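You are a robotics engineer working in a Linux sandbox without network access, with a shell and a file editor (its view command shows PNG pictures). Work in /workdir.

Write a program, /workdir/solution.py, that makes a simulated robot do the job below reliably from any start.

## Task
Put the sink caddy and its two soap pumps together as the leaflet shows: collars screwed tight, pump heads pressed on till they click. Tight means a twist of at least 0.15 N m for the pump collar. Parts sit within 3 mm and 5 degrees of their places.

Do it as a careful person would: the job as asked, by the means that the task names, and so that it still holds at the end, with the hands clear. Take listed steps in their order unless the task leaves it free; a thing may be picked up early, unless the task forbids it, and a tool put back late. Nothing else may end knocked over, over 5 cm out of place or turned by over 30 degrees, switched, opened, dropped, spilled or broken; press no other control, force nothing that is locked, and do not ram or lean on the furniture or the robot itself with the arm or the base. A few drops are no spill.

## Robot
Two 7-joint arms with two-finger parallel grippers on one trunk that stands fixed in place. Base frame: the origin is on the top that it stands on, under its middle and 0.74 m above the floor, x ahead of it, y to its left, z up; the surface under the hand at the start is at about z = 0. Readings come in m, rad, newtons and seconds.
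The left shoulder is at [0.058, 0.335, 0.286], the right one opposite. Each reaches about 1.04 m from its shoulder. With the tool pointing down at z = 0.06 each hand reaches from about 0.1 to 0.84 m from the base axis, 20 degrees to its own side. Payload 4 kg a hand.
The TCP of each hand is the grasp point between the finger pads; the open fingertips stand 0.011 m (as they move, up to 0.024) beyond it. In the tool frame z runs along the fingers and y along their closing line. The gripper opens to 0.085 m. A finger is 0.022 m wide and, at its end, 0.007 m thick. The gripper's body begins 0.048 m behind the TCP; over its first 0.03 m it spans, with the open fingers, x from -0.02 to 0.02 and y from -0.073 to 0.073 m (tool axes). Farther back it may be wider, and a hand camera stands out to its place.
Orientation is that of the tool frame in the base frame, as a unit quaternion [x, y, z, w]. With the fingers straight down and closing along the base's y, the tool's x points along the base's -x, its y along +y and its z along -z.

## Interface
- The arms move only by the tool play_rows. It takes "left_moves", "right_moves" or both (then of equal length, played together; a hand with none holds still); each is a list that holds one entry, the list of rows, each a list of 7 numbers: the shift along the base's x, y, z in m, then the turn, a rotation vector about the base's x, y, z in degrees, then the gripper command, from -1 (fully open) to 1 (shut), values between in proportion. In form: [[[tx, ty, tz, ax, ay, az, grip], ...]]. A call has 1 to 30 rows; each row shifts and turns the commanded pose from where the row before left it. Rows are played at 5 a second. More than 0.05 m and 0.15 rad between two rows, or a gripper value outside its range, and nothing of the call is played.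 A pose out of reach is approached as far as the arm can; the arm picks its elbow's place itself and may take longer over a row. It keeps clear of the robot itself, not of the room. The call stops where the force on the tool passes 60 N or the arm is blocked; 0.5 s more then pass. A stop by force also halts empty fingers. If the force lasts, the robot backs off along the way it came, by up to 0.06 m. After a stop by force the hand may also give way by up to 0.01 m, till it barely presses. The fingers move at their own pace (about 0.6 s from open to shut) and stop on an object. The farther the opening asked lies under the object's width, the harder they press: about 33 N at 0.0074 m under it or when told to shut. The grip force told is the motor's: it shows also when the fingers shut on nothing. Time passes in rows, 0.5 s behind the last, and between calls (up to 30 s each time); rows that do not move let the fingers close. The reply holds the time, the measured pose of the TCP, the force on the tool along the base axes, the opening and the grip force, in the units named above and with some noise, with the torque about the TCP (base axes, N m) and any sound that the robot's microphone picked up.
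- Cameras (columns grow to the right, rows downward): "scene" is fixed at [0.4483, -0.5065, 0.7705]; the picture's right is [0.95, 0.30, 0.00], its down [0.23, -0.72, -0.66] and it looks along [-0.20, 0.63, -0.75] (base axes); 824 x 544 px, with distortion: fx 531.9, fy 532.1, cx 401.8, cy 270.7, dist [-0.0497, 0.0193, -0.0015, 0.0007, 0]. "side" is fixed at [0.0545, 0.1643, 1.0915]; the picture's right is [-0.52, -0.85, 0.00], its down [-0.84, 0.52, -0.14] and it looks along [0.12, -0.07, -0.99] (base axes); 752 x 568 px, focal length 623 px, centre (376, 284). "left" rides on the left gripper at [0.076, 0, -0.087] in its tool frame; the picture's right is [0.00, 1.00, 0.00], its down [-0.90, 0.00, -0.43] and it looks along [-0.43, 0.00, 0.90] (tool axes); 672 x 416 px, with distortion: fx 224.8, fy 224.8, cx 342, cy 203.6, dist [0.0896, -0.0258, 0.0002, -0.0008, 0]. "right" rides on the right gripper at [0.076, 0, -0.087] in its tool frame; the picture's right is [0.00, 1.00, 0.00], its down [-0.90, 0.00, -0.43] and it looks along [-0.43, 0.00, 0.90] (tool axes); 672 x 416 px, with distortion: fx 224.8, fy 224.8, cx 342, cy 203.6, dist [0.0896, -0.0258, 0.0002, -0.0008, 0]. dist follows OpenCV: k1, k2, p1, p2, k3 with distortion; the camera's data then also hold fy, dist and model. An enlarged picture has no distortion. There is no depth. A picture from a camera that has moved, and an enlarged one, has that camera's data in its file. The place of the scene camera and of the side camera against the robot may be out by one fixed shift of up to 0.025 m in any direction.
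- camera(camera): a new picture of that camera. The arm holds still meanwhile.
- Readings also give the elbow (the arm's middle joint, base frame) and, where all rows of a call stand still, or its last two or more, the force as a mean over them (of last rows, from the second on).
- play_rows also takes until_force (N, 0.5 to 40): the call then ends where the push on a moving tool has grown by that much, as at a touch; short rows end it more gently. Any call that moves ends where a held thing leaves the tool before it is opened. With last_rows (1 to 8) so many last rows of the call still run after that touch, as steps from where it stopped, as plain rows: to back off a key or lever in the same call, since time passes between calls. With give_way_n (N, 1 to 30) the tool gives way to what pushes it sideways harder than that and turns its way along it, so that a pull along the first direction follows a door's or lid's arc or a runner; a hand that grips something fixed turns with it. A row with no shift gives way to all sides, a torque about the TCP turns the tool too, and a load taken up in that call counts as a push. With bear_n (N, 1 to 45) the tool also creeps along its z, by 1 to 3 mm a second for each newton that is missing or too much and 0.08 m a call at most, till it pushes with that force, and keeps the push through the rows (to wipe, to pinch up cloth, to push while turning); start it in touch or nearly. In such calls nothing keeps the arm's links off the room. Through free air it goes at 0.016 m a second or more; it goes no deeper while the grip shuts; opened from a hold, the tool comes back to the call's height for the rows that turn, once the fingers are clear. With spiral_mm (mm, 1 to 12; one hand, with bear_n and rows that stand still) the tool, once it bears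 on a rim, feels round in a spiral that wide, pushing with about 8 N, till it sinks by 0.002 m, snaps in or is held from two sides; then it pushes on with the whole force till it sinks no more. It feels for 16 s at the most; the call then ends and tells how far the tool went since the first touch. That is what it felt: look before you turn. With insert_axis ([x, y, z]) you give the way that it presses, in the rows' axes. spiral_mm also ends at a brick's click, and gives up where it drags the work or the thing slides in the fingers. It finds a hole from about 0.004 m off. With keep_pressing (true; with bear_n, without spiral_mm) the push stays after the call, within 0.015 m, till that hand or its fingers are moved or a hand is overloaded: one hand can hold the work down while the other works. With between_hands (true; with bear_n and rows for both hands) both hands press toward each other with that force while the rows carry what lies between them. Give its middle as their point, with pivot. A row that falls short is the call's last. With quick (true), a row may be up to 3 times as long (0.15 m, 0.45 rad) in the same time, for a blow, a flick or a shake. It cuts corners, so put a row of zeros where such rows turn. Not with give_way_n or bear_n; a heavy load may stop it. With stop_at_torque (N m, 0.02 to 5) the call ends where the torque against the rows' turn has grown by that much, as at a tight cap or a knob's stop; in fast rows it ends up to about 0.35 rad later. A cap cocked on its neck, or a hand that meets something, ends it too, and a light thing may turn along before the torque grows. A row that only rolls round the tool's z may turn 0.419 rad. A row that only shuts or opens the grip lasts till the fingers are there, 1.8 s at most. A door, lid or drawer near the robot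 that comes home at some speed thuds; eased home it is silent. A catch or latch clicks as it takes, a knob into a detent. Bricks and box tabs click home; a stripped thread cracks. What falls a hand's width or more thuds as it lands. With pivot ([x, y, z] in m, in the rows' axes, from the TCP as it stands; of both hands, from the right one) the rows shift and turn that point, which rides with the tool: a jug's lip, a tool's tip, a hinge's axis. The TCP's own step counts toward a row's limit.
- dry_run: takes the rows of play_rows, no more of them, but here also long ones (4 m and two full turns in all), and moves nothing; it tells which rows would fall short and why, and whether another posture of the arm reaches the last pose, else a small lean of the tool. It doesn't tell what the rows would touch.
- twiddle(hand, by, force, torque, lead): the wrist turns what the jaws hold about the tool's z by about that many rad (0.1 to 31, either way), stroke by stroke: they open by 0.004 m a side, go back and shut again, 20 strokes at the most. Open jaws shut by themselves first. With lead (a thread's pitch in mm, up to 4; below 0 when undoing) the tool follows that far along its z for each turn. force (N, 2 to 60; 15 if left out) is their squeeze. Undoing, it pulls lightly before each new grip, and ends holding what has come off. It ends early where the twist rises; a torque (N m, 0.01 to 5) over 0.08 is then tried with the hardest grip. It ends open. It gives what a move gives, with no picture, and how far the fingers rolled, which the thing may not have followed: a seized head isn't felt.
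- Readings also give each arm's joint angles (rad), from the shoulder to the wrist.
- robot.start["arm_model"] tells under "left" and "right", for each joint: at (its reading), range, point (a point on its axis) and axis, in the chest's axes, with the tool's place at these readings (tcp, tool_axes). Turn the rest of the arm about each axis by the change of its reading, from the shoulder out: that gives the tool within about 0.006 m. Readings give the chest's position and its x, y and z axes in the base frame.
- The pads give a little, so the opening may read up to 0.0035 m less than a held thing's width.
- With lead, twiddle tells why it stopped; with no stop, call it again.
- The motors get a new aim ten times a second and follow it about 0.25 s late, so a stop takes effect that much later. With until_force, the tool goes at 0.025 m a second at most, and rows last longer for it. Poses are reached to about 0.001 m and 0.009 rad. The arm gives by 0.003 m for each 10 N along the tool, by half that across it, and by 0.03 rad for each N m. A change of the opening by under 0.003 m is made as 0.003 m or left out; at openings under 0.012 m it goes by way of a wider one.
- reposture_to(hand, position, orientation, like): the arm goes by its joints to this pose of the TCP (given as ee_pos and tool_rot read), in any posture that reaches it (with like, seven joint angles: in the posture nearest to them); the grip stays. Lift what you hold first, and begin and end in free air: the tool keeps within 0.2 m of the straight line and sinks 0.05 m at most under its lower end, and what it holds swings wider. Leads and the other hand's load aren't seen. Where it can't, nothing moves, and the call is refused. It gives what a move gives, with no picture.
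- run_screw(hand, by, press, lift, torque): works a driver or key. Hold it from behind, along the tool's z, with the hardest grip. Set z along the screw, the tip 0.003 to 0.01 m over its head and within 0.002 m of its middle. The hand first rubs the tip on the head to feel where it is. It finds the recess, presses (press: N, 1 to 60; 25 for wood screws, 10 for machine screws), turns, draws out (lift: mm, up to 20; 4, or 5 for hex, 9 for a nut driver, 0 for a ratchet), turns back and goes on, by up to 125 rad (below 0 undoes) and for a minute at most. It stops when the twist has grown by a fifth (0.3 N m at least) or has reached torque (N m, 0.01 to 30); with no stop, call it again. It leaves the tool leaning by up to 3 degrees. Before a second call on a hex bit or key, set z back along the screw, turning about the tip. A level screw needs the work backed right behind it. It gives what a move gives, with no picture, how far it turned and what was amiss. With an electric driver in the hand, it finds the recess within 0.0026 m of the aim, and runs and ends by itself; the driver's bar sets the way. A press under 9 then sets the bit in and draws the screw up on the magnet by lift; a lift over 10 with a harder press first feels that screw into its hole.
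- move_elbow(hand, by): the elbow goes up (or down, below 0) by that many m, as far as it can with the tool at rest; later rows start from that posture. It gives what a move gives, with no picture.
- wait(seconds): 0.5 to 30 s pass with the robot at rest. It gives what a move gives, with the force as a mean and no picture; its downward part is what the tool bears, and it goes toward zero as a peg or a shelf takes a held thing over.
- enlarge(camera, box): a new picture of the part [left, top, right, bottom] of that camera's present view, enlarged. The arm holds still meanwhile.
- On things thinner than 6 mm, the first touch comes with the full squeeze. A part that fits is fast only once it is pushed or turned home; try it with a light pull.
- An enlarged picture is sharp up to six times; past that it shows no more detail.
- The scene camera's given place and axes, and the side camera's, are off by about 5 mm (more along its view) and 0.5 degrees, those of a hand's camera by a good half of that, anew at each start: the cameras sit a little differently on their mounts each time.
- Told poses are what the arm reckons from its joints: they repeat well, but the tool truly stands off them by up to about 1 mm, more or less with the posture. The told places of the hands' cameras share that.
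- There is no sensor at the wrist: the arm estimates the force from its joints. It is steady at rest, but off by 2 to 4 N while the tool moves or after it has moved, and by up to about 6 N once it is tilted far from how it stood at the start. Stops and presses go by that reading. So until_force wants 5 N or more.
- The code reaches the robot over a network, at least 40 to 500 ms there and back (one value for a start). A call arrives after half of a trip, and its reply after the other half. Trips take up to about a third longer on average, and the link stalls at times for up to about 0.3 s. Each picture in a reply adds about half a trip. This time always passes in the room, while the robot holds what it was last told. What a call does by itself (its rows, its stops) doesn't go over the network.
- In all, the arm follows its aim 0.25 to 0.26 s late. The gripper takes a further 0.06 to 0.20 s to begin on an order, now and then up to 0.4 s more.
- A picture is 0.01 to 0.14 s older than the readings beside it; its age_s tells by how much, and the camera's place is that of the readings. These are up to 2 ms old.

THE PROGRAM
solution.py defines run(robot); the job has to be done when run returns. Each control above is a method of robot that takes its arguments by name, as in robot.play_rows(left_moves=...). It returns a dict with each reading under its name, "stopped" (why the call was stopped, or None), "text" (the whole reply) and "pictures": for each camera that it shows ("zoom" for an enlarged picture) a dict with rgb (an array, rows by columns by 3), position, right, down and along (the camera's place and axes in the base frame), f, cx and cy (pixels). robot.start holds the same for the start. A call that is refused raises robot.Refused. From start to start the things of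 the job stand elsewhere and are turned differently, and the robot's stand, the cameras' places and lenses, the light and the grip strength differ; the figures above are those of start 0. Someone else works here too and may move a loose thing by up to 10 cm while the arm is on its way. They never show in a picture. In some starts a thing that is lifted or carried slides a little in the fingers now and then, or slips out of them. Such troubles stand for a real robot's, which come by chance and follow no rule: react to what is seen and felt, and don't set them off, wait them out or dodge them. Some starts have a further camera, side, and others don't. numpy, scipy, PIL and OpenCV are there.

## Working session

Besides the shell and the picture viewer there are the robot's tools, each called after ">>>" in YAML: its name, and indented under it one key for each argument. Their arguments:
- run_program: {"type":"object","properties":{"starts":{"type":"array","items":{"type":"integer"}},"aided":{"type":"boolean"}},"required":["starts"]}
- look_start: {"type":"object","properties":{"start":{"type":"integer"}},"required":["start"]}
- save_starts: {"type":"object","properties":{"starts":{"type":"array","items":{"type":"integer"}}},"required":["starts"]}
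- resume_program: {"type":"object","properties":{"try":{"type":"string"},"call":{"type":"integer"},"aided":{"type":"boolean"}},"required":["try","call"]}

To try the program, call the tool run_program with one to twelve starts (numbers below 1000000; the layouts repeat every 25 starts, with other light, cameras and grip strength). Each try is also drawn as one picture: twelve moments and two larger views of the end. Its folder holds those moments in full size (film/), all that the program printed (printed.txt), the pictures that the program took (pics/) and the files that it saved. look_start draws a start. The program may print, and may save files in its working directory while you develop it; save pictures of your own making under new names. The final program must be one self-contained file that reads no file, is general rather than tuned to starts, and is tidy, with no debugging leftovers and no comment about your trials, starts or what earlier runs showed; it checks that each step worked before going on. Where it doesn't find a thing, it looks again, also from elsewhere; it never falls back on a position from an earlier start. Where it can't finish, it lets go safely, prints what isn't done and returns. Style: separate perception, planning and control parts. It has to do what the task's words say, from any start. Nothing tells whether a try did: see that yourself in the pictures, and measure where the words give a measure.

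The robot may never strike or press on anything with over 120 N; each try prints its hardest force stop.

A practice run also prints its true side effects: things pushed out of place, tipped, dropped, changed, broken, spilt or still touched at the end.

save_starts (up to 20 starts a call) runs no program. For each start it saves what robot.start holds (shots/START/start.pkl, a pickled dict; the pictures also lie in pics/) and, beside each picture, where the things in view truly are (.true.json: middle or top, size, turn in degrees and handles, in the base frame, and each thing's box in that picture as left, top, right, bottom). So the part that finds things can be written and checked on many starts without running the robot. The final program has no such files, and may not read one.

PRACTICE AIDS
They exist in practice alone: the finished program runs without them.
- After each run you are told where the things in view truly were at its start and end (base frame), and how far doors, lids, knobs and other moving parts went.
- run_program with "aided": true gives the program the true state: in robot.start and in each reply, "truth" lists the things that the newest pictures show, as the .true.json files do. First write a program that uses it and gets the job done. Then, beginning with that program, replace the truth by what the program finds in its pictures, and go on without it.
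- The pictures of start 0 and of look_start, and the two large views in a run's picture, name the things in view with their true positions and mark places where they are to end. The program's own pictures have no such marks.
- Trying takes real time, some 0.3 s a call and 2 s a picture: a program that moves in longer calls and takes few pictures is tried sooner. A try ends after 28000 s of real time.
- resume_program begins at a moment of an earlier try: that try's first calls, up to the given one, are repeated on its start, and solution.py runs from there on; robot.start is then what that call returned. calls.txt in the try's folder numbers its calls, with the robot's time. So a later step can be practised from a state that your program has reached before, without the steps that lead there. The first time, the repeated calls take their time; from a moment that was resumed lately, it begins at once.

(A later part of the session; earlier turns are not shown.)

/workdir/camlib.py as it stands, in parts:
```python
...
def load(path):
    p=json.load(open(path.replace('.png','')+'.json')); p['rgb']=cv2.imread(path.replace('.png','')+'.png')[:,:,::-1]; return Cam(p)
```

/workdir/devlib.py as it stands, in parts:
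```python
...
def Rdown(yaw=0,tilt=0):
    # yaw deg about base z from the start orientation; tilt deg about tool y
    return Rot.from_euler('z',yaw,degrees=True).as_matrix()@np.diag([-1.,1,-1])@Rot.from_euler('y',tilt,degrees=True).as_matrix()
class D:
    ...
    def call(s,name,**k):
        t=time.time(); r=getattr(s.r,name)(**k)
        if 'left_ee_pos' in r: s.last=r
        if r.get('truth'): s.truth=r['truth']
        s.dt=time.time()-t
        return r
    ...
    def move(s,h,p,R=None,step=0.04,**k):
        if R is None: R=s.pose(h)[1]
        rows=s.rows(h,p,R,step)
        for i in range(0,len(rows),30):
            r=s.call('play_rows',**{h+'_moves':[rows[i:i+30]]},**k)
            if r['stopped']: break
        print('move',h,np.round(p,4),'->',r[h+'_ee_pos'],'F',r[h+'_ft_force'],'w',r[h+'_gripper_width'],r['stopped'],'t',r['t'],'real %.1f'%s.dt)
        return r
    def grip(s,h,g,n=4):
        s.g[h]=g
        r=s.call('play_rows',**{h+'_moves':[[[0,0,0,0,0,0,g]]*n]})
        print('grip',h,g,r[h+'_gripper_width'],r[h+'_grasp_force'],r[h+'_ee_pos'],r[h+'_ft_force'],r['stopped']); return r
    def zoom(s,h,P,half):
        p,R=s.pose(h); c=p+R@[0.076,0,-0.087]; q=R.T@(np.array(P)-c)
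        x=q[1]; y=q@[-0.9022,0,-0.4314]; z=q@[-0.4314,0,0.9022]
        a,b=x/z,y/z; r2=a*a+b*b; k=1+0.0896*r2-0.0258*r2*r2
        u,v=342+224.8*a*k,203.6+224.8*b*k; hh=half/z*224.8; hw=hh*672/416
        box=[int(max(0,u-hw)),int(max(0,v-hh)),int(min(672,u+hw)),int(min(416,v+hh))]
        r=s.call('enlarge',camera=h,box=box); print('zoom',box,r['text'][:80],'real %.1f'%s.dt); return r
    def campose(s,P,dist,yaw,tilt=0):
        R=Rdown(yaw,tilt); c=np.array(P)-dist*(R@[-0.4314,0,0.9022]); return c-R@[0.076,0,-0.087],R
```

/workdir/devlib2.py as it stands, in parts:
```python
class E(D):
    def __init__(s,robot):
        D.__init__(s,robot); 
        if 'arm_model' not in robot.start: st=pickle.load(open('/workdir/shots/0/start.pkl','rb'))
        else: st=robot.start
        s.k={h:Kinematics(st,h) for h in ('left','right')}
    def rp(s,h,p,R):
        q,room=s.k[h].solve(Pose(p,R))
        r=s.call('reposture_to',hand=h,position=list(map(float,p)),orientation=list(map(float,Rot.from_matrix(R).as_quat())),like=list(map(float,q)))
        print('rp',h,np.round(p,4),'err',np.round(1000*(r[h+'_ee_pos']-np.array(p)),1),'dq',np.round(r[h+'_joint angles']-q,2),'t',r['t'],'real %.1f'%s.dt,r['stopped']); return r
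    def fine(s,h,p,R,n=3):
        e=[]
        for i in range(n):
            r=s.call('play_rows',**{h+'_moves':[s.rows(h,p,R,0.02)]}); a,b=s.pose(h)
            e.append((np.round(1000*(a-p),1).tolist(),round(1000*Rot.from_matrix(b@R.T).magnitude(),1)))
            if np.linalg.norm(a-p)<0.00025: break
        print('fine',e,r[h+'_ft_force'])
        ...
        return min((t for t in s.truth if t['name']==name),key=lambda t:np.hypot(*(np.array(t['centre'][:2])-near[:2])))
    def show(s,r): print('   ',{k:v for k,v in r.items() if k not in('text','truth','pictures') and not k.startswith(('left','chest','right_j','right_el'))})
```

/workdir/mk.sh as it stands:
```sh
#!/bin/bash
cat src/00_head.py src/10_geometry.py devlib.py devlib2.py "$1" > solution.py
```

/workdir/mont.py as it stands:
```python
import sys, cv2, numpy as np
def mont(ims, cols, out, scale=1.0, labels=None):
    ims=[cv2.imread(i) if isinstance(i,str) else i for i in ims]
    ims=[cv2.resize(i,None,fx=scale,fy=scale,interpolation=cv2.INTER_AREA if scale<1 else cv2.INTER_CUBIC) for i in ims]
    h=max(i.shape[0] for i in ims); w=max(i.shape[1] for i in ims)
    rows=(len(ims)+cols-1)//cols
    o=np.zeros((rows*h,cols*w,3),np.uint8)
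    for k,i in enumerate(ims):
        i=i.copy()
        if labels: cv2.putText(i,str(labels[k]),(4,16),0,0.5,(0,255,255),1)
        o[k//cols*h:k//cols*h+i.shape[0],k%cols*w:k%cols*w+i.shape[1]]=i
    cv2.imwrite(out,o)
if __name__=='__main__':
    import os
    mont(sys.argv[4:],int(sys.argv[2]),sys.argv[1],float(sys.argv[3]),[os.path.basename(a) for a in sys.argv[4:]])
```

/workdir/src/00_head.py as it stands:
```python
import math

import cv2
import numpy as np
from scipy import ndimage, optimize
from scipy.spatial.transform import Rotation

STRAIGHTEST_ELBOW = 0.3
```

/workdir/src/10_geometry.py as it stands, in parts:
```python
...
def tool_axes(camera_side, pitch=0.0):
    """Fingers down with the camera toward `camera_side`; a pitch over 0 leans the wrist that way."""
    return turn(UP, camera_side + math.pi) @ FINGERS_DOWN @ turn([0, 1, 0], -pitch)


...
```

>>> run_program:
  starts: [0]
  aided: true

```text
start 0: the program ran to its end; ended at 175 s after 103 calls; force stops 1, the hardest at 65 N; side effects: caddy collar is still touched; picture: runs/006_start0/film.png
truly, at the start (base frame, m): sink caddy middle [0.3, 0.078, 0.018], turned -168.0 degrees; amber soap bottle middle [0.216, 0.221, 0.052], turned -105.0 degrees; pump barrel middle [0.224, -0.188, 0.072], turned 153.0 degrees; pump spring middle [0.14, 0.229, 0.013], turned -145.0 degrees; pump plunger middle [0.143, -0.147, 0.041], turned 153.0 degrees; green soap bottle middle [0.311, -0.231, 0.052], turned -24.0 degrees; pump barrel middle [0.184, -0.168, 0.072], turned 153.0 degrees; pump spring middle [0.415, -0.238, 0.013], turned 7.0 degrees; pump plunger middle [0.108, -0.129, 0.041], turned 153.0 degrees; brush cup middle [0.207, 0.382, 0.024], turned 62.0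 degrees; pot brush middle [0.374, 0.276, 0.041], turned 76.0 degrees; pump collar middle [0.296, 0.287, 0.015], turned 55.0 degrees; pump head middle [0.368, 0.349, 0.012], turned -153.0 degrees; pump collar middle [0.098, 0.074, 0.015], turned -171.0 degrees; pump head middle [0.492, -0.011, 0.012], turned -60.0 degrees; thumb nut middle [0.385, 0.608, 0.008], turned 180.0 degrees
truly, at the end (base frame, m): sink caddy middle [0.3, 0.078, 0.018], turned -168.0 degrees; amber soap bottle middle [0.216, 0.221, 0.052], turned -105.0 degrees; pump barrel middle [0.375, 0.095, 0.072], turned 103.0 degrees; pump spring middle [0.14, 0.229, 0.013], turned -145.0 degrees; pump plunger middle [0.144, -0.147, 0.041], turned 153.0 degrees; green soap bottle middle [0.375, 0.094, 0.06], turned -77.0 degrees; pump barrel middle [0.185, -0.167, 0.072], turned 152.0 degrees; pump spring middle [0.239, -0.013, 0.006], turned 48.0 degrees; pump plunger middle [0.108, -0.129, 0.041], turned 153.0 degrees; brush cup middle [0.207, 0.382, 0.024], turned 62.0 degrees; pot brush middle [0.374, 0.276, 0.041], turned 76.0 degrees; pump collar middle [0.296, 0.287, 0.015], turned 55.0 degrees; pump head middle [0.368, 0.349, 0.012], turned -153.0 degrees; pump collar middle [0.375, 0.096, 0.126], turned 22.0 degrees; pump head middle [0.492, -0.011, 0.012], turned -60.0 degrees; leaflet middle [0.601, 0.266, 0.133], turned -86.0 degrees
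0.1 [0.3742, 0.0951, 0.1489] [1.5, -0.1, -0.6] None
move right [0.375 0.095 0.25 ] -> [0.3755, 0.0948, 0.2512] F [1.4, 0.0, -0.5] w 0.0198 None t 141.5 real 2.8
[{'name': 'pump barrel', 'centre': [0.375, 0.095, 0.072], 'size': [0.025, 0.025, 0.107], 'yaw': 103.0, 'tilt': 0, 'foot_top_z': [0.018, 0.125]}, {'name': 'green soap bottle', 'centre': [0.375, 0.094, 0.06], 'size': [0.052, 0.052, 0.104], 'yaw': -77.0, 'tilt': 0, 'foot_top_z': [0.008, 0.112]}]
grip right -0.17647058823529416 0.0499 0.0 [0.3756, 0.0948, 0.2507] [1.4, 0.0, 0.1] None
rp right [0.098 0.074 0.22 ] err [ 0.1  0.3 -0.2] dq [-0.05  0.01 -0.06 -0.    0.03  0.   -0.02] t 150.7 real 7.0 None
fine [([0.1, 0.1, 0.0], 2.8)] [0.1, -0.3, -1.1]
fine [([0.4, 0.5, 0.1], 2.8), ([0.1, -0.4, 0.1], 7.2), ([0.1, 0.0, 0.3], 2.8)] [0.6, -1.3, -0.3]
grip right 1 0.0326 33.1 [0.0981, 0.0738, 0.0301] [0.5, -1.3, -0.3] None
zoom [269, 202, 414, 292] 4.68 times; it has an f, cx and cy of its own real 1.2
move right [0.098 0.074 0.27 ] -> [0.0972, 0.0732, 0.2703] F [1.5, -1.2, -2.2] w 0.0326 None t 159.7 real 3.9
rp right [0.375 0.095 0.27 ] err [ 0.   0.  -0.5] dq [ 0.02  0.    0.04  0.   -0.02  0.    0.02] t 167.3 real 15.2 None
fine [([0.0, -0.3, 0.0], 6.0), ([0.1, 0.0, 0.5], 6.0), ([0.4, -0.3, 0.1], 8.6)] [2.0, -1.3, -0.4]
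zoom [283, 162, 400, 234] 5.78 times; it has an f, cx and cy of its own real 1.2
zoom [250, 176, 434, 290] 3.68 times; it has an f, cx and cy of its own real 1.1
move right [0.375 0.095 0.11 ] -> [0.3755, 0.0956, 0.1406] F [0.3, -2.8, -0.6] w 0.0326 stopped in row 15 (right hand): the force on the tool changed by as much as was asked; the commanded pose now lies on the row's line, as far along as the tool got t 174.9 real 6.3
    {'stopped': "stopped in row 15 (right hand): the force on the tool changed by as much as was asked; the commanded pose now lies on the row's line, as far along as the tool got", 't': 174.9, 'right_ee_pos': [0.3755, 0.0956, 0.1406], 'right_tool_rot': [0.778, -0.628, -0.002, 0.001], 'right_ft_force': [0.3, -2.8, -0.6], 'right_ft_torque': [0.41, 0.14, -0.17], 'right_gripper_width': 0.0326, 'right_grasp_force': 32.5, "right joints allow a turn about the tool's z of": [1.571, -6.109], 'stops so far': '1, the hardest at 65 N', 'stopped in row 15 (right hand)': "the force on the tool changed by as much as was asked; the commanded pose now lies on the row's line, as far along as the tool got"}
zoom [286, 134, 398, 203] 6.03 times; it has an f, cx and cy of its own real 1.2
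```

```bash
cd /workdir; R=$(ls -d runs/* | tail -1); cat $R/printed.txt | grep -v ^zoom | cut -c1-400; cd $R/pics; python3 /workdir/mont.py /workdir/tmp/a.png 4 0.65 $(ls *zoom.png)
```

```text
rp left [0.3972 0.2181 0.2859] err [-0.1 -0.1  0. ] dq [-0. -0. -0.  0.  0. -0. -0.] t 5.5 real 3.5 None
move left [0.3972 0.2181 0.2359] -> [0.3972, 0.2174, 0.236] F [-1.0, 0.5, 1.4] w 0.0851 None t 6.5 real 1.6
grip right -1.0 0.0851 0.1 [0.376, 0.0128, 0.3168] [-0.1, 0.1, 0.0] None
rp right [ 0.311 -0.231  0.22 ] err [ 0.  -0.5  0.3] dq [ 0.07 -0.01  0.08  0.   -0.   -0.    0.02] t 17.2 real 5.5 None
fine [([0.0, 0.6, -0.2], 7.6), ([0.1, -0.2, -0.1], 9.2)] [1.1, -2.0, -0.7]
fine [([-0.4, -0.2, -0.2], 6.1), ([0.3, 0.5, 0.0], 8.8), ([0.0, -0.3, 0.0], 4.6)] [1.2, -1.7, -1.3]
grip right 1 0.0518 32.3 [0.3111, -0.2312, 0.0803] [1.3, -1.7, -1.2] None
move right [ 0.311 -0.231  0.27 ] -> [0.3107, -0.2318, 0.2705] F [0.9, -1.2, -2.7] w 0.0518 None t 27.0 real 2.1
rp right [0.3753 0.094  0.27  ] err [-0.  -0.1 -0.1] dq [ 0.01 -0.    0.02  0.   -0.01  0.    0.01] t 32.1 real 5.0 None
fine [([-0.0, 0.3, 0.1], 3.1), ([0.3, -0.0, -0.3], 7.6), ([0.1, -0.0, 0.5], 6.3)] [0.8, -0.6, -1.5]
move right [0.3753 0.094  0.07  ] -> [0.3749, 0.094, 0.0883] F [-0.1, -1.4, 0.4] w 0.0518 stopped in row 10 (right hand): the force on the tool changed by as much as was asked; the commanded pose now lies on the row's line, as far along as the tool got t 39.2 real 2.4
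    {'stopped': "stopped in row 10 (right hand): the force on the tool changed by as much as was asked; the commanded pose now lies on the row's line, as far along as the tool got", 't': 39.2, 'right_ee_pos': [0.3749, 0.094, 0.0883], 'right_tool_rot': [0.779, -0.627, 0.001, 0.0], 'right_ft_force': [-0.1, -1.4, 0.4], 'right_ft_torque': [0.35, 0.1, 0.04], 'right_gripper_width': 0.0518, 'right_grasp_
grip right -0.7647058823529409 0.0749 0.1 [0.3749, 0.0941, 0.0883] [0.1, -1.2, 0.2] None
move right [0.3753 0.094  0.25  ] -> [0.3748, 0.0933, 0.2498] F [1.2, 0.2, 0.7] w 0.0749 None t 43.3 real 1.8
[{'name': 'green soap bottle', 'centre': [0.375, 0.094, 0.06], 'size': [0.052, 0.052, 0.104], 'yaw': -77.0, 'tilt': 0, 'foot_top_z': [0.008, 0.112]}]
grip right 0.17647058823529405 0.0349 0.0 [0.3749, 0.0932, 0.2507] [0.9, 0.3, 1.0] None
rp right [ 0.224 -0.188  0.22 ] err [ 0.   0.2 -0.4] dq [ 0.02  0.    0.02  0.    0.   -0.   -0.  ] t 49.0 real 3.8 None
fine [([0.2, -0.1, 0.1], 3.1)] [0.9, -0.3, -0.5]
fine [([-0.7, -0.2, 0.3], 2.4), ([0.1, -0.2, -0.1], 2.4)] [2.2, -1.6, -1.2]
grip right 1 0.0179 32.8 [0.2247, -0.1876, 0.1389] [1.9, -1.4, 4.8] None
move right [ 0.224 -0.188  0.27 ] -> [0.2234, -0.1884, 0.2677] F [1.8, -1.6, -1.0] w 0.0179 None t 55.3 real 2.4
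rp right [0.375 0.094 0.27 ] err [-0.2  0.3 -0.2] dq [ 0.03 -0.    0.04  0.   -0.02 -0.    0.02] t 59.3 real 5.0 None
fine [([0.2, 0.1, 0.0], 2.8)] [0.4, -0.7, 0.6]
move right [0.375 0.094 0.12 ] -> [0.3754, 0.0942, 0.1392] F [2.1, -1.2, -1.2] w 0.0179 stopped in row 24 (right hand): the force on the tool changed by as much as was asked; the commanded pose now lies on the row's line, as far along as the tool got t 66.2 real 7.0
    {'stopped': "stopped in row 24 (right hand): the force on the tool changed by as much as was asked; the commanded pose now lies on the row's line, as far along as the tool got", 't': 66.2, 'right_ee_pos': [0.3754, 0.0942, 0.1392], 'right_tool_rot': [0.777, -0.629, 0.001, -0.001], 'right_ft_force': [2.1, -1.2, -1.2], 'right_ft_torque': [0.18, 0.26, -0.13], 'right_gripper_width': 0.0179, 'right_
grip right 0.2941176470588236 0.0301 0.0 [0.3753, 0.0941, 0.1391] [2.1, -1.3, -1.8] None
move right [0.375 0.094 0.25 ] -> [0.3742, 0.0938, 0.2499] F [1.3, -2.1, 1.0] w 0.0301 None t 69.8 real 1.5
[{'name': 'pump barrel', 'centre': [0.375, 0.095, 0.072], 'size': [0.025, 0.025, 0.107], 'yaw': 102.0, 'tilt': 0, 'foot_top_z': [0.018, 0.125]}, {'name': 'green soap bottle', 'centre': [0.375, 0.094, 0.06], 'size': [0.052, 0.052, 0.104], 'yaw': -77.0, 'tilt': 0, 'foot_top_z': [0.008, 0.112]}]
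grip right 0.17647058823529405 0.0349 0.1 [0.3744, 0.094, 0.2496] [1.2, -2.1, 1.3] None
rp right [ 0.415 -0.238  0.22 ] err [ 0.3  0.1 -0.5] dq [-0.02  0.   -0.03 -0.    0.01  0.   -0.01] t 78.0 real 5.4 None
fine [([-0.6, -0.4, 0.3], 4.5), ([0.3, 0.2, 0.5], 10.2), ([0.9, 0.2, -0.3], 2.8)] [0.2, -0.9, -0.5]
fine [([-1.0, -0.4, 0.1], 4.5), ([0.0, -0.3, 0.0], 4.9), ([0.4, 1.1, 0.1], 8.5)] [1.8, -2.1, -1.0]
grip right 0.8117647058823529 0.0115 15.6 [0.4153, -0.2377, 0.038] [0.6, -1.6, 0.0] None
move right [ 0.415 -0.238  0.27 ] -> [0.415, -0.2372, 0.27] F [0.1, -1.4, -0.9] w 0.0115 None t 89.1 real 2.9
rp right [0.375 0.095 0.27 ] err [  62.2 -201.     5.8] dq [-0.4  -0.21 -0.01  0.32  0.   -0.11  1.19] t 92.7 real 4.8 stopped (right hand): the held thing left the tool; the commanded pose is now the measured one
fine [([-0.7, 1.0, 0.4], 2.5), ([-0.4, -0.5, -0.4], 3.2), ([0.9, -0.4, 0.7], 4.7)] [1.1, -1.6, 0.0]
move right [0.375 0.095 0.14 ] -> [0.3753, 0.096, 0.1493] F [1.5, -2.1, 0.9] w 0.0067 stopped in row 7 (right hand): the force on the tool changed by as much as was asked; the commanded pose now lies on the row's line, as far along as the tool got t 100.0 real 2.3
    {'stopped': "stopped in row 7 (right hand): the force on the tool changed by as much as was asked; the commanded pose now lies on the row's line, as far along as the tool got", 't': 100.0, 'right_ee_pos': [0.3753, 0.096, 0.1493], 'right_tool_rot': [0.778, -0.629, -0.001, -0.001], 'right_ft_force': [1.5, -2.1, 0.9], 'right_ft_torque': [0.31, 0.27, 0.03], 'right_gripper_width': 0.0067, 'right_gr
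grip right 0.5294117647058824 0.0198 0.1 [0.3753, 0.0959, 0.1492] [1.6, -1.7, -0.2] None
move right [0.375 0.095 0.25 ] -> [0.3741, 0.0947, 0.2506] F [1.4, -1.7, -1.4] w 0.0198 None t 103.3 real 2.0
[{'name': 'pump barrel', 'centre': [0.375, 0.095, 0.072], 'size': [0.025, 0.025, 0.107], 'yaw': 102.0, 'tilt': 0, 'foot_top_z': [0.018, 0.125]}, {'name': 'green soap bottle', 'centre': [0.375, 0.094, 0.06], 'size': [0.052, 0.052, 0.104], 'yaw': -77.0, 'tilt': 0, 'foot_top_z': [0.008, 0.112]}]
grip right 0.2941176470588236 0.0301 0.1 [0.3741, 0.0951, 0.2502] [1.2, -2.6, -1.4] None
rp right [ 0.143 -0.147  0.22 ] err [-0.1  0.2 -0.2] dq [ 0.03  0.    0.02 -0.    0.    0.   -0.01] t 111.8 real 5.1 None
fine [([0.4, -0.2, -0.2], 3.1), ([-0.4, 0.9, 0.6], 2.3), ([0.0, -0.4, -0.3], 9.0)] [1.6, -0.6, -1.6]
fine [([0.4, 2.2, 29.3], 32.6), ([0.7, 3.1, 28.9], 39.9), ([1.7, 4.1, 28.2], 60.3)] [-0.1, -0.7, 0.2]
grip right 1 0.0 26.3 [0.1443, -0.143, 0.1034] [0.5, -1.1, -0.6] None
move right [ 0.143 -0.147  0.27 ] -> [0.143, -0.1477, 0.2696] F [0.8, 0.0, -0.4] w 0.0 None t 124.9 real 1.9
rp right [0.375 0.095 0.27 ] err [ 0.4 -0.2  0.1] dq [ 0.    0.    0.01 -0.01 -0.01  0.01  0.01] t 131.3 real 5.9 None
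fine [([-0.8, 0.3, -0.5], 5.7), ([0.8, 0.3, 0.2], 8.0), ([-0.2, -0.1, 0.5], 5.7)] [0.2, -1.1, -1.4]
move right [0.375 0.095 0.14 ] -> [0.3752, 0.0955, 0.149] F [0.9, -1.3, 0.7] w 0.0 stopped in row 12 (right hand): the force on the tool changed by as much as was asked; the commanded pose now lies on the row's line, as far along as the tool got t 138.0 real 3.2
    {'stopped': "stopped in row 12 (right hand): the force on the tool changed by as much as was asked; the commanded pose now lies on the row's line, as far along as the tool got", 't': 138.0, 'right_ee_pos': [0.3752, 0.0955, 0.149], 'right_tool_rot': [0.777, -0.629, 0.002, -0.002], 'right_ft_force': [0.9, -1.3, 0.7], 'right_ft_torque': [0.15, 0.11, 0.0], 'right_gripper_width': 0.0, 'right_grasp_
grip right 0.5294117647058824 0.0198 0.1 [0.3742, 0.0951, 0.1489] [1.5, -0.1, -0.6] None
move right [0.375 0.095 0.25 ] -> [0.3755, 0.0948, 0.2512] F [1.4, 0.0, -0.5] w 0.0198 None t 141.5 real 2.8
[{'name': 'pump barrel', 'centre': [0.375, 0.095, 0.072], 'size': [0.025, 0.025, 0.107], 'yaw': 103.0, 'tilt': 0, 'foot_top_z': [0.018, 0.125]}, {'name': 'green soap bottle', 'centre': [0.375, 0.094, 0.06], 'size': [0.052, 0.052, 0.104], 'yaw': -77.0, 'tilt': 0, 'foot_top_z': [0.008, 0.112]}]
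grip right -0.17647058823529416 0.0499 0.0 [0.3756, 0.0948, 0.2507] [1.4, 0.0, 0.1] None
rp right [0.098 0.074 0.22 ] err [ 0.1  0.3 -0.2] dq [-0.05  0.01 -0.06 -0.    0.03  0.   -0.02] t 150.7 real 7.0 None
fine [([0.1, 0.1, 0.0], 2.8)] [0.1, -0.3, -1.1]
fine [([0.4, 0.5, 0.1], 2.8), ([0.1, -0.4, 0.1], 7.2), ([0.1, 0.0, 0.3], 2.8)] [0.6, -1.3, -0.3]
grip right 1 0.0326 33.1 [0.0981, 0.0738, 0.0301] [0.5, -1.3, -0.3] None
move right [0.098 0.074 0.27 ] -> [0.0972, 0.0732, 0.2703] F [1.5, -1.2, -2.2] w 0.0326 None t 159.7 real 3.9
rp right [0.375 0.095 0.27 ] err [ 0.   0.  -0.5] dq [ 0.02  0.    0.04  0.   -0.02  0.    0.02] t 167.3 real 15.2 None
fine [([0.0, -0.3, 0.0], 6.0), ([0.1, 0.0, 0.5], 6.0), ([0.4, -0.3, 0.1], 8.6)] [2.0, -1.3, -0.4]
move right [0.375 0.095 0.11 ] -> [0.3755, 0.0956, 0.1406] F [0.3, -2.8, -0.6] w 0.0326 stopped in row 15 (right hand): the force on the tool changed by as much as was asked; the commanded pose now lies on the row's line, as far along as the tool got t 174.9 real 6.3
    {'stopped': "stopped in row 15 (right hand): the force on the tool changed by as much as was asked; the commanded pose now lies on the row's line, as far along as the tool got", 't': 174.9, 'right_ee_pos': [0.3755, 0.0956, 0.1406], 'right_tool_rot': [0.778, -0.628, -0.002, 0.001], 'right_ft_force': [0.3, -2.8, -0.6], 'right_ft_torque': [0.41, 0.14, -0.17], 'right_gripper_width': 0.0326, 'right
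```

View /workdir/tmp/a.png

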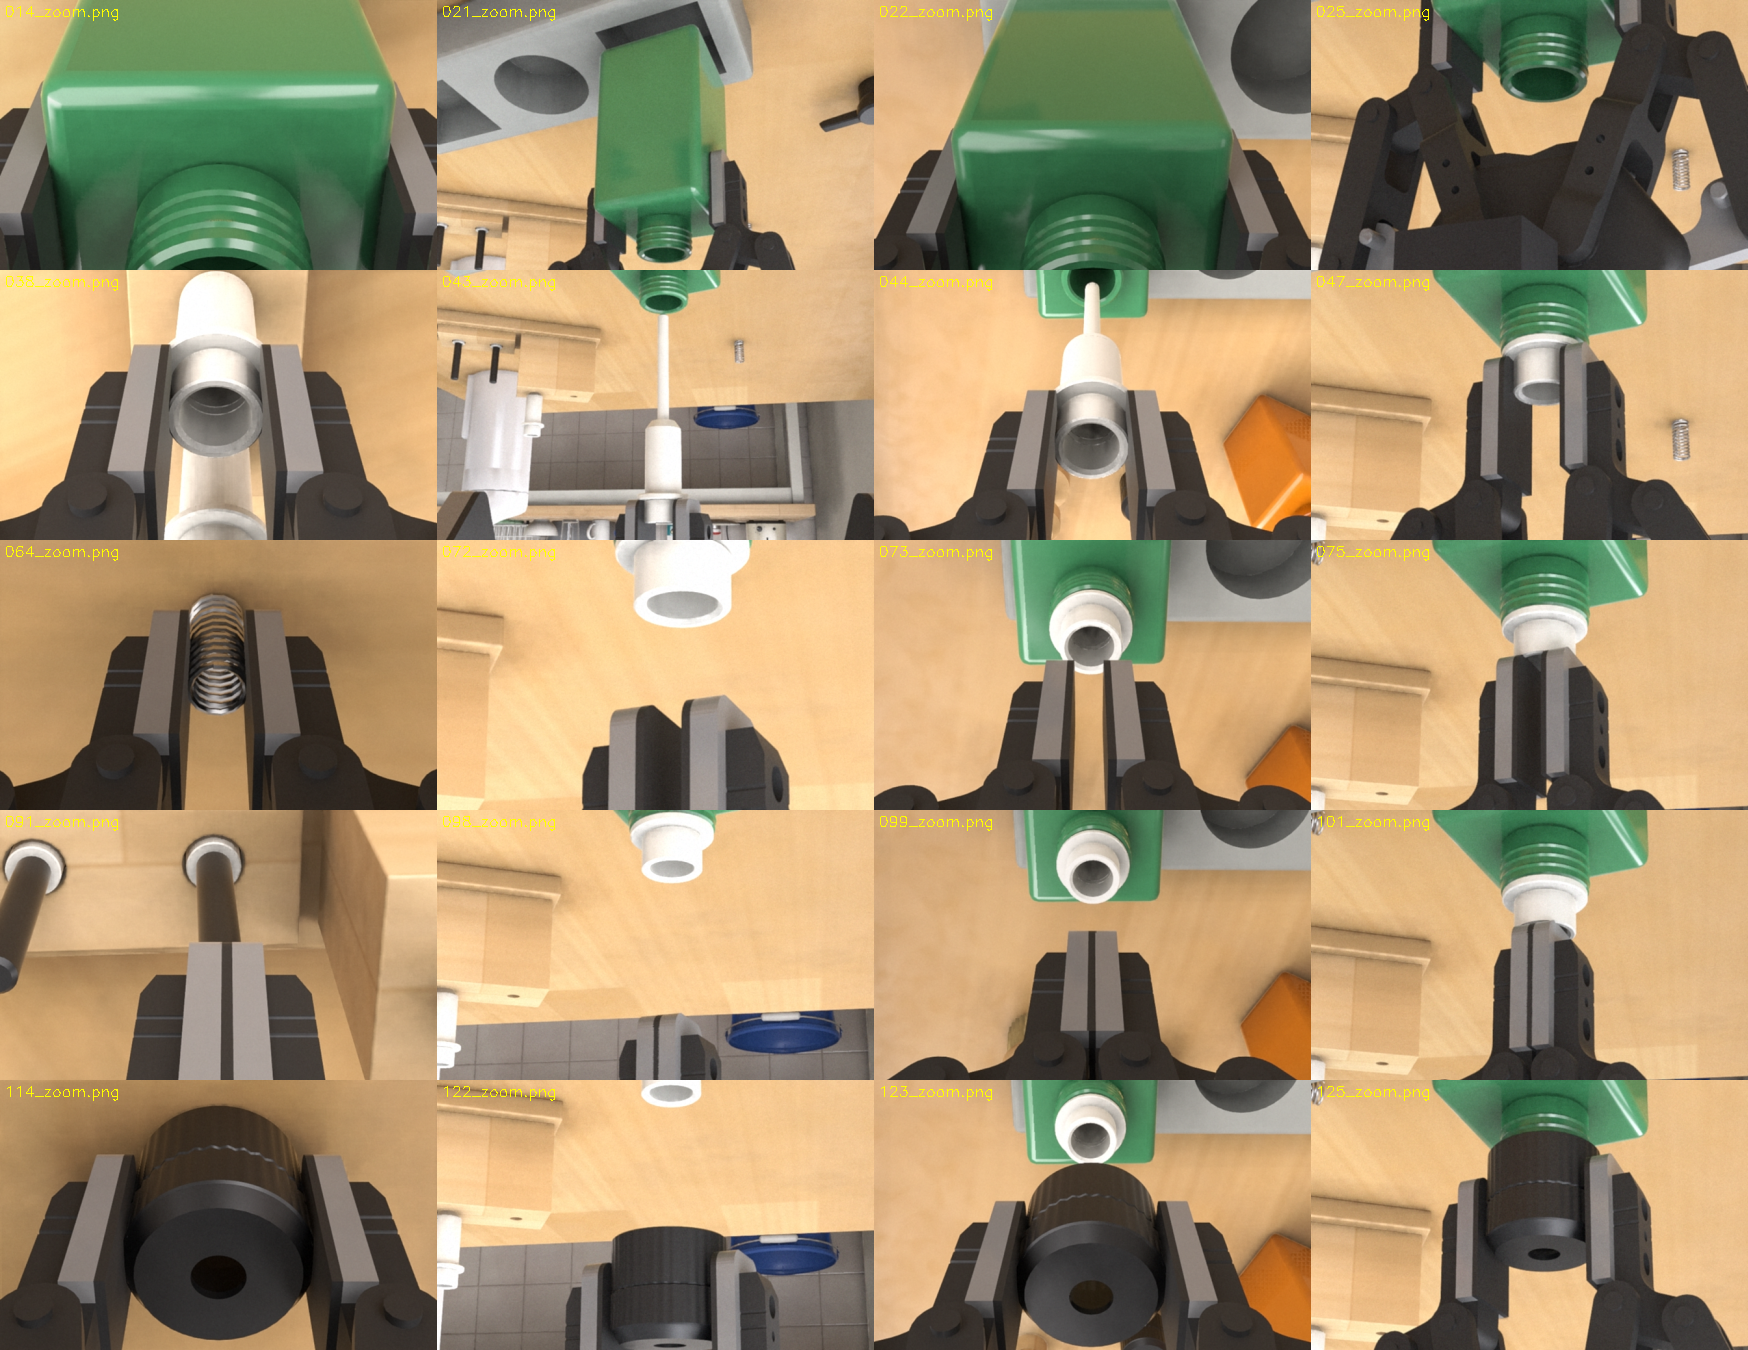

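```bash
cd /workdir; sed -n 34,52p runs/006_start0/calls.txt | cut -c1-100; cat > e5.py <<'EOF'
def run(robot):
    d=E(robot); rad=np.radians; H='right'
    G=lambda w:1-2*w/0.085
    T=np.array([0.3752,0.0947,0])
    def zs(P,half,cam='scene'):
        c=st['pictures'][cam]; q=np.array([c['right'],c['down'],c['along']])@(np.array(P)-c['position']); u,v=c['cx']+c['f']*q[0]/q[2],c['cy']+c['f']*q[1]/q[2]; h=half/q[2]*c['f']
        d.call('enlarge',camera=cam,box=[int(u-h*1.5),int(v-h),int(u+h*1.5),int(v+h)])
    st=pickle.load(open('/workdir/shots/0/start.pkl','rb'))
    def pick(H,P,z,a,w,g=1):
        R=tool_axes(rad(a)); d.grip(H,G(w),1); d.move(H,[P[0],P[1],0.22],R); d.fine(H,np.array([P[0],P[1],z+0.03]),R,1); d.fine(H,np.array([P[0],P[1],z]),R); d.grip(H,g,1)
        d.zoom(H,[P[0],P[1],z-0.015],0.025); d.move(H,[P[0],P[1],0.22],step=0.03)
    def put(H,O,T,z0,z1,a,half,zc,w,f=6):
        R=tool_axes(rad(a)); d.move(H,[T[0],T[1],0.22],R); d.fine(H,np.array([T[0],T[1],z0]),R)
        d.zoom(O,[T[0],T[1],z0-zc],half); d.zoom(H,[T[0],T[1],z0-0.03],0.035)
        d.show(d.move(H,[T[0],T[1],z1],step=0.005,until_force=f))
        d.zoom(O,[T[0],T[1],0.135],0.03)
        if w: d.grip(H,G(w),2); d.move(H,[T[0],T[1],0.22],step=0.02); d.zoom(H,[T[0],T[1],0.13],0.03); print([t for t in d.truth if np.hypot(*(t['centre'][:2]-T[:2]))<0.02])
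    pick('right',[0.415,-0.238],0.040,0,0.035); put('right','left',T,0.17,0.14,-78,0.025,0.03,0.02)
    p,R=d.campose([T[0],T[1],0.16],0.27,60,-64.45+15); d.move('right',[0.4,-0.1,0.3]); d.rp('right',p+[0,0,0.02],R)
    d.rp('left',[0.3,0.15,0.28],tool_axes(rad(-27)))
    pick('left',[0.1435,-0.147],0.078,-27,0.03); put('left','right',T,0.195,0.14,-27,0.04,0.045,0.02)
    p,R=d.campose([T[0],T[1],0.17],0.25,-100,-64.45+15); d.move('left',[0.35,0.25,0.3]); d.rp('left',p+[0,0,0.03],R); d.move('left',p,R)
    d.zoom('left',[T[0],T[1],0.135],0.04)
    d.rp('right',[0.3,-0.05,0.25],tool_axes(rad(70)))
    pick('right',[0.098,0.074],0.034,90,0.05); put('right','left',T,0.21,0.11,0,0.04,0.035,0)
EOF
./mk.sh e5.py
```

```text
34 60.4 s play_rows
35 60.5 s enlarge
36 60.8 s enlarge
37 66.2 s play_rows
38 66.4 s enlarge
39 67.9 s play_rows
40 69.8 s play_rows
41 69.9 s camera
42 70.2 s camera
43 71.3 s play_rows
44 78.0 s reposture_to
45 80.2 s play_rows
46 81.1 s play_rows
47 81.9 s play_rows
48 83.0 s play_rows
49 83.8 s play_rows
50 84.7 s play_rows
51 86.4 s play_rows
52 86.6 s enlarge
```

>>> resume_program:
  try: "006_start0"
  call: 42
  aided: true

```text
start 0: the program crashed; ended at 96 s after 22 calls; force stops 0; side effects: none; picture: runs/007_start0/film.png
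truly, at the start (base frame, m): sink caddy middle [0.3, 0.078, 0.018], turned -168.0 degrees; amber soap bottle middle [0.216, 0.221, 0.052], turned -105.0 degrees; pump barrel middle [0.224, -0.188, 0.072], turned 153.0 degrees; pump spring middle [0.14, 0.229, 0.013], turned -145.0 degrees; pump plunger middle [0.143, -0.147, 0.041], turned 153.0 degrees; green soap bottle middle [0.311, -0.231, 0.052], turned -24.0 degrees; pump barrel middle [0.184, -0.168, 0.072], turned 153.0 degrees; pump spring middle [0.415, -0.238, 0.013], turned 7.0 degrees; pump plunger middle [0.108, -0.129, 0.041], turned 153.0 degrees; brush cup middle [0.207, 0.382, 0.024], turned 62.0 degrees; pot brush middle [0.374, 0.276, 0.041], turned 76.0 degrees; pump collar middle [0.296, 0.287, 0.015], turned 55.0 degrees; pump head middle [0.368, 0.349, 0.012], turned -153.0 degrees; pump collar middle [0.098, 0.074, 0.015], turned -171.0 degrees; pump head middle [0.492, -0.011, 0.012], turned -60.0 degrees; thumb nut middle [0.385, 0.608, 0.008], turned 180.0 degrees
truly, at the end (base frame, m): sink caddy middle [0.3, 0.078, 0.018], turned -168.0 degrees; amber soap bottle middle [0.216, 0.221, 0.052], turned -105.0 degrees; pump barrel middle [0.376, 0.095, 0.072], turned 102.0 degrees; pump spring middle [0.14, 0.229, 0.013], turned -145.0 degrees; pump plunger middle [0.143, -0.147, 0.041], turned 153.0 degrees; green soap bottle middle [0.375, 0.094, 0.06], turned -77.0 degrees; pump barrel middle [0.184, -0.168, 0.072], turned 153.0 degrees; pump spring middle [0.365, -0.051, 0.006], turned 5.0 degrees; pump plunger middle [0.108, -0.129, 0.041], turned 153.0 degrees; brush cup middle [0.207, 0.382, 0.024], turned 62.0 degrees; pot brush middle [0.374, 0.276, 0.041], turned 76.0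 degrees; pump collar middle [0.296, 0.287, 0.015], turned 55.0 degrees; pump head middle [0.368, 0.349, 0.012], turned -153.0 degrees; pump collar middle [0.098, 0.074, 0.015], turned -171.0 degrees; pump head middle [0.492, -0.011, 0.012], turned -60.0 degrees; leaflet middle [0.601, 0.266, 0.133], turned -86.0 degrees
l got t 90.7 real 2.4
    {'stopped': "stopped in row 7 (right hand): the force on the tool changed by as much as was asked; the commanded pose now lies on the row's line, as far along as the tool got", 't': 90.7, 'right_ee_pos': [0.3753, 0.0951, 0.149], 'right_tool_rot': [0.776, -0.631, 0.0, 0.002], 'right_ft_force': [1.1, -1.7, 1.0], 'right_ft_torque': [0.34, 0.31, -0.03], 'right_gripper_width': 0.0, 'right_grasp_force': 22.9, "right joints allow a turn about the tool's z of": [1.571, -6.109], 'stopped in row 7 (right hand)': "the force on the tool changed by as much as was asked; the commanded pose now lies on the row's line, as far along as the tool got"}
zoom [300, 147, 384, 199] 8.02 times; it has an f, cx and cy of its own real 1.2
grip right 0.5294117647058824 0.0198 0.1 [0.3754, 0.0951, 0.1489] [1.4, -1.5, -0.3] None
move right [0.3752 0.0947 0.22  ] -> [0.3748, 0.0945, 0.2203] F [0.3, -2.0, -0.7] w 0.0198 None t 93.8 real 1.1
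zoom [284, 159, 397, 229] 5.96 times; it has an f, cx and cy of its own real 1.6
[{'name': 'pump barrel', 'centre': [0.376, 0.095, 0.072], 'size': [0.025, 0.025, 0.107], 'yaw': 102.0, 'tilt': 0, 'foot_top_z': [0.018, 0.125]}, {'name': 'green soap bottle', 'centre': [0.375, 0.094, 0.06], 'size': [0.052, 0.052, 0.104], 'yaw': -77.0, 'tilt': 0, 'foot_top_z': [0.008, 0.112]}]
move right [ 0.4 -0.1  0.3] -> [0.4, -0.1004, 0.3] F [1.7, -1.6, -0.5] w 0.0198 None t 96.1 real 1.6
Traceback (most recent call last):
  File "solution.py", line 232, in run
    p,R=d.campose([T[0],T[1],0.16],0.27,60,-64.45+15); d.move('right',[0.4,-0.1,0.3]); d.rp('right',p+[0,0,0.02],R)
                                                                                       ~~~~^^^^^^^^^^^^^^^^^^^^^^^^
  File "solution.py", line 201, in rp
    r=s.call('reposture_to',hand=h,position=list(map(float,p)),orientation=list(map(float,Rot.from_matrix(R).as_quat())),like=list(map(float,q)))
  File "solution.py", line 162, in call
    t=time.time(); r=getattr(s.r,name)(**k)
                     ~~~~~~~~~~~~~~~~~^^^^^
Refused: it found no way there; nothing moved
```

```bash
cd /workdir; R=$(ls -d runs/* | tail -1); echo $R; cat $R/printed.txt | grep -v ^zoom | grep -v "^    {'stopped" | cut -c1-330 | sed 's/the commanded pose.*got//'; tail -2 $R/calls.txt; cd $R/pics; python3 /workdir/mont.py /workdir/tmp/a.png 4 0.65 $(ls *zoom.png | tail -12)
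```

```text
runs/007_start0
grip right 0.17647058823529405 0.0349 0.0 [0.3743, 0.094, 0.2497] [1.2, -2.1, 1.4] None
move right [ 0.415 -0.238  0.22 ] -> [0.4151, -0.2383, 0.2202] F [1.5, -0.4, -0.2] w 0.0349 None t 74.0 real 2.1
fine [([0.6, 0.0, -1.2], 6.3)] [0.3, -0.9, 0.4]
fine [([0.2, 0.2, 0.6], 4.5), ([0.1, 0.3, 0.5], 10.0), ([-0.7, -1.2, -0.6], 5.7)] [2.2, -0.7, -1.4]
grip right 1 0.0115 33.1 [0.4143, -0.2387, 0.0396] [1.8, -0.4, -0.1] None
move right [ 0.415 -0.238  0.22 ] -> [0.4152, -0.238, 0.2206] F [2.0, 0.0, 0.9] w 0.0115 None t 82.6 real 1.8
move right [0.3752 0.0947 0.22  ] -> [0.3881, -0.0136, 0.2195] F [1.6, -0.7, -0.7] w 0.0 stopped in row 7 (right hand): the held thing left the tool; the commanded pose is now the measured one t 84.5 real 2.6
fine [([-0.1, 0.4, 0.1], 7.2), ([-0.3, 0.4, 0.2], 8.3), ([0.2, -0.8, 0.5], 4.9)] [-0.4, -0.2, -0.1]
move right [0.3752 0.0947 0.14  ] -> [0.3753, 0.0951, 0.149] F [1.1, -1.7, 1.0] w 0.0 stopped in row 7 (right hand): the force on the tool changed by as much as was asked;  t 90.7 real 2.4
grip right 0.5294117647058824 0.0198 0.1 [0.3754, 0.0951, 0.1489] [1.4, -1.5, -0.3] None
move right [0.3752 0.0947 0.22  ] -> [0.3748, 0.0945, 0.2203] F [0.3, -2.0, -0.7] w 0.0198 None t 93.8 real 1.1
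[{'name': 'pump barrel', 'centre': [0.376, 0.095, 0.072], 'size': [0.025, 0.025, 0.107], 'yaw': 102.0, 'tilt': 0, 'foot_top_z': [0.018, 0.125]}, {'name': 'green soap bottle', 'centre': [0.375, 0.094, 0.06], 'size': [0.052, 0.052, 0.104], 'yaw': -77.0, 'tilt': 0, 'foot_top_z': [0.008, 0.112]}]
move right [ 0.4 -0.1  0.3] -> [0.4, -0.1004, 0.3] F [1.7, -1.6, -0.5] w 0.0198 None t 96.1 real 1.6
Traceback (most recent call last):
  File "solution.py", line 232, in run
    p,R=d.campose([T[0],T[1],0.16],0.27,60,-64.45+15); d.move('right',[0.4,-0.1,0.3]); d.rp('right',p+[0,0,0.02],R)
                                                                                       ~~~~^^^^^^^^^^^^^^^^^^^^^^^^
  File "solution.py", line 201, in rp
    r=s.call('reposture_to',hand=h,position=list(map(float,p)),orientation=list(map(float,Rot.from_matrix(R).as_quat())),like=list(map(float,q)))
  File "solution.py", line 162, in call
    t=time.time(); r=getattr(s.r,name)(**k)
                     ~~~~~~~~~~~~~~~~~^^^^^
Refused: it found no way there; nothing moved
62 94.0 s enlarge
63 96.1 s play_rows
```

View /workdir/tmp/a.png

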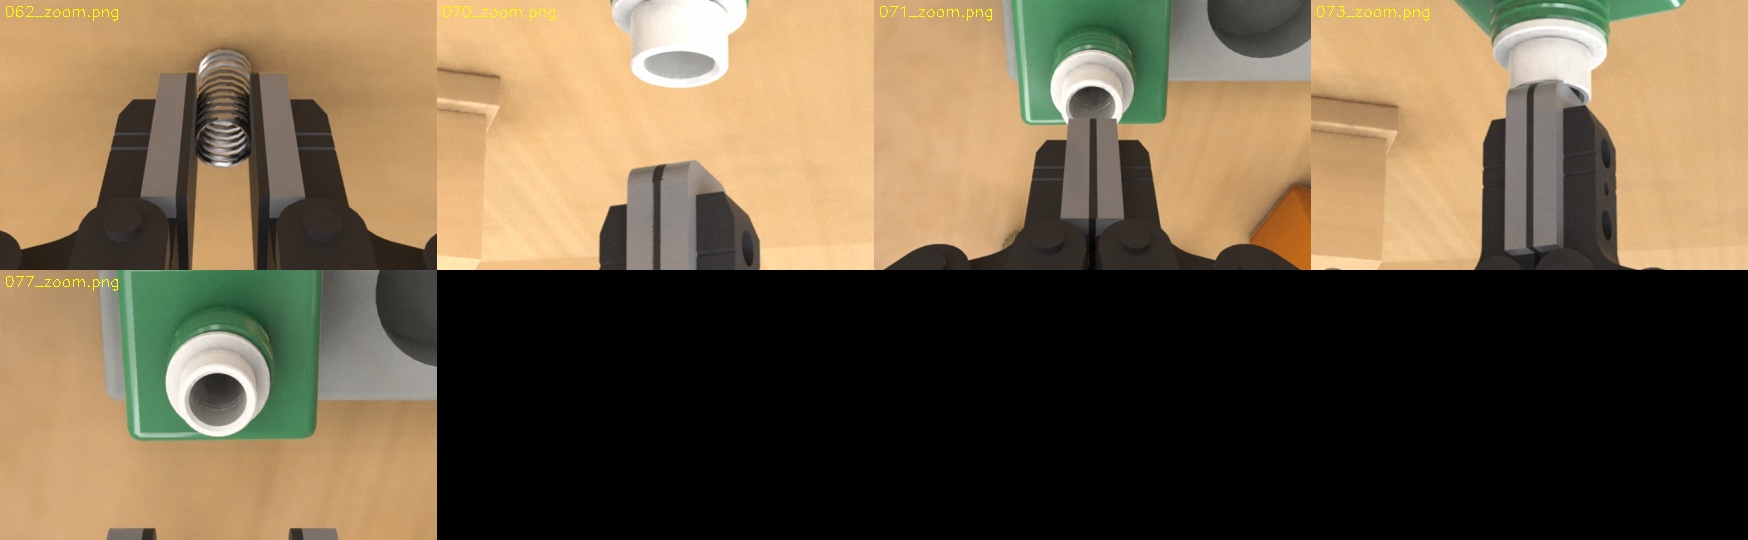

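```bash
cd /workdir; python3 - <<'EOF'
s=open('e5.py').read()
i=s.index("    pick('right',[0.415")
s=s[:i]+'''    T=np.array([0.3755,0.095,0])
    d.move('left',[0.45,0.45,0.35],Rdown(-60)); d.move('right',[0.3,0.1,0.25],tool_axes(rad(170)))
    pick('right',[0.14,0.229],0.040,170,0.03)
    def put2(H,T,z0,z1,a,w,f=6):
        R=tool_axes(rad(a)); d.move(H,[T[0],T[1],0.22],R); d.fine(H,np.array([T[0],T[1],z0]),R)
        zs([T[0],T[1],0.15],0.05)
        d.show(d.move(H,[T[0],T[1],z1],step=0.005,until_force=f))
        zs([T[0],T[1],0.15],0.05)
        if w: d.grip(H,G(w),2); d.move(H,[T[0]+0.05*math.cos(rad(a+180)),T[1]+0.05*math.sin(rad(a+180)),0.22],step=0.02); d.zoom(H,[T[0],T[1],0.13],0.03); print([t for t in d.truth if np.hypot(*(t['centre'][:2]-T[:2]))<0.02])
    put2('right',T,0.17,0.14,170,0.02)
    d.move('right',[0.45,-0.35,0.3],tool_axes(rad(90)))
    d.move('left',[0.35,0.15,0.28],tool_axes(rad(30))); d.move('left',[0.2,-0.05,0.25],tool_axes(rad(-27)))
    pick('left',[0.1435,-0.147],0.078,-27,0.03); put2('left',T,0.195,0.14,-27,0.02)
    p,R=d.campose([T[0],T[1],0.17],0.25,-100,-64.45+15); d.move('left',[0.35,0.25,0.3]); d.rp('left',p+[0,0,0.03],R); d.move('left',p,R)
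    d.zoom('left',[T[0],T[1],0.135],0.04)
    d.move('right',[0.3,-0.05,0.25],tool_axes(rad(90)))
    pick('right',[0.098,0.074],0.034,90,0.05); put('right','left',T,0.21,0.11,0,0.04,0.035,0)
'''
open('e6.py','w').write(s)
EOF
./mk.sh e6.py
```

```text
(no output)
```

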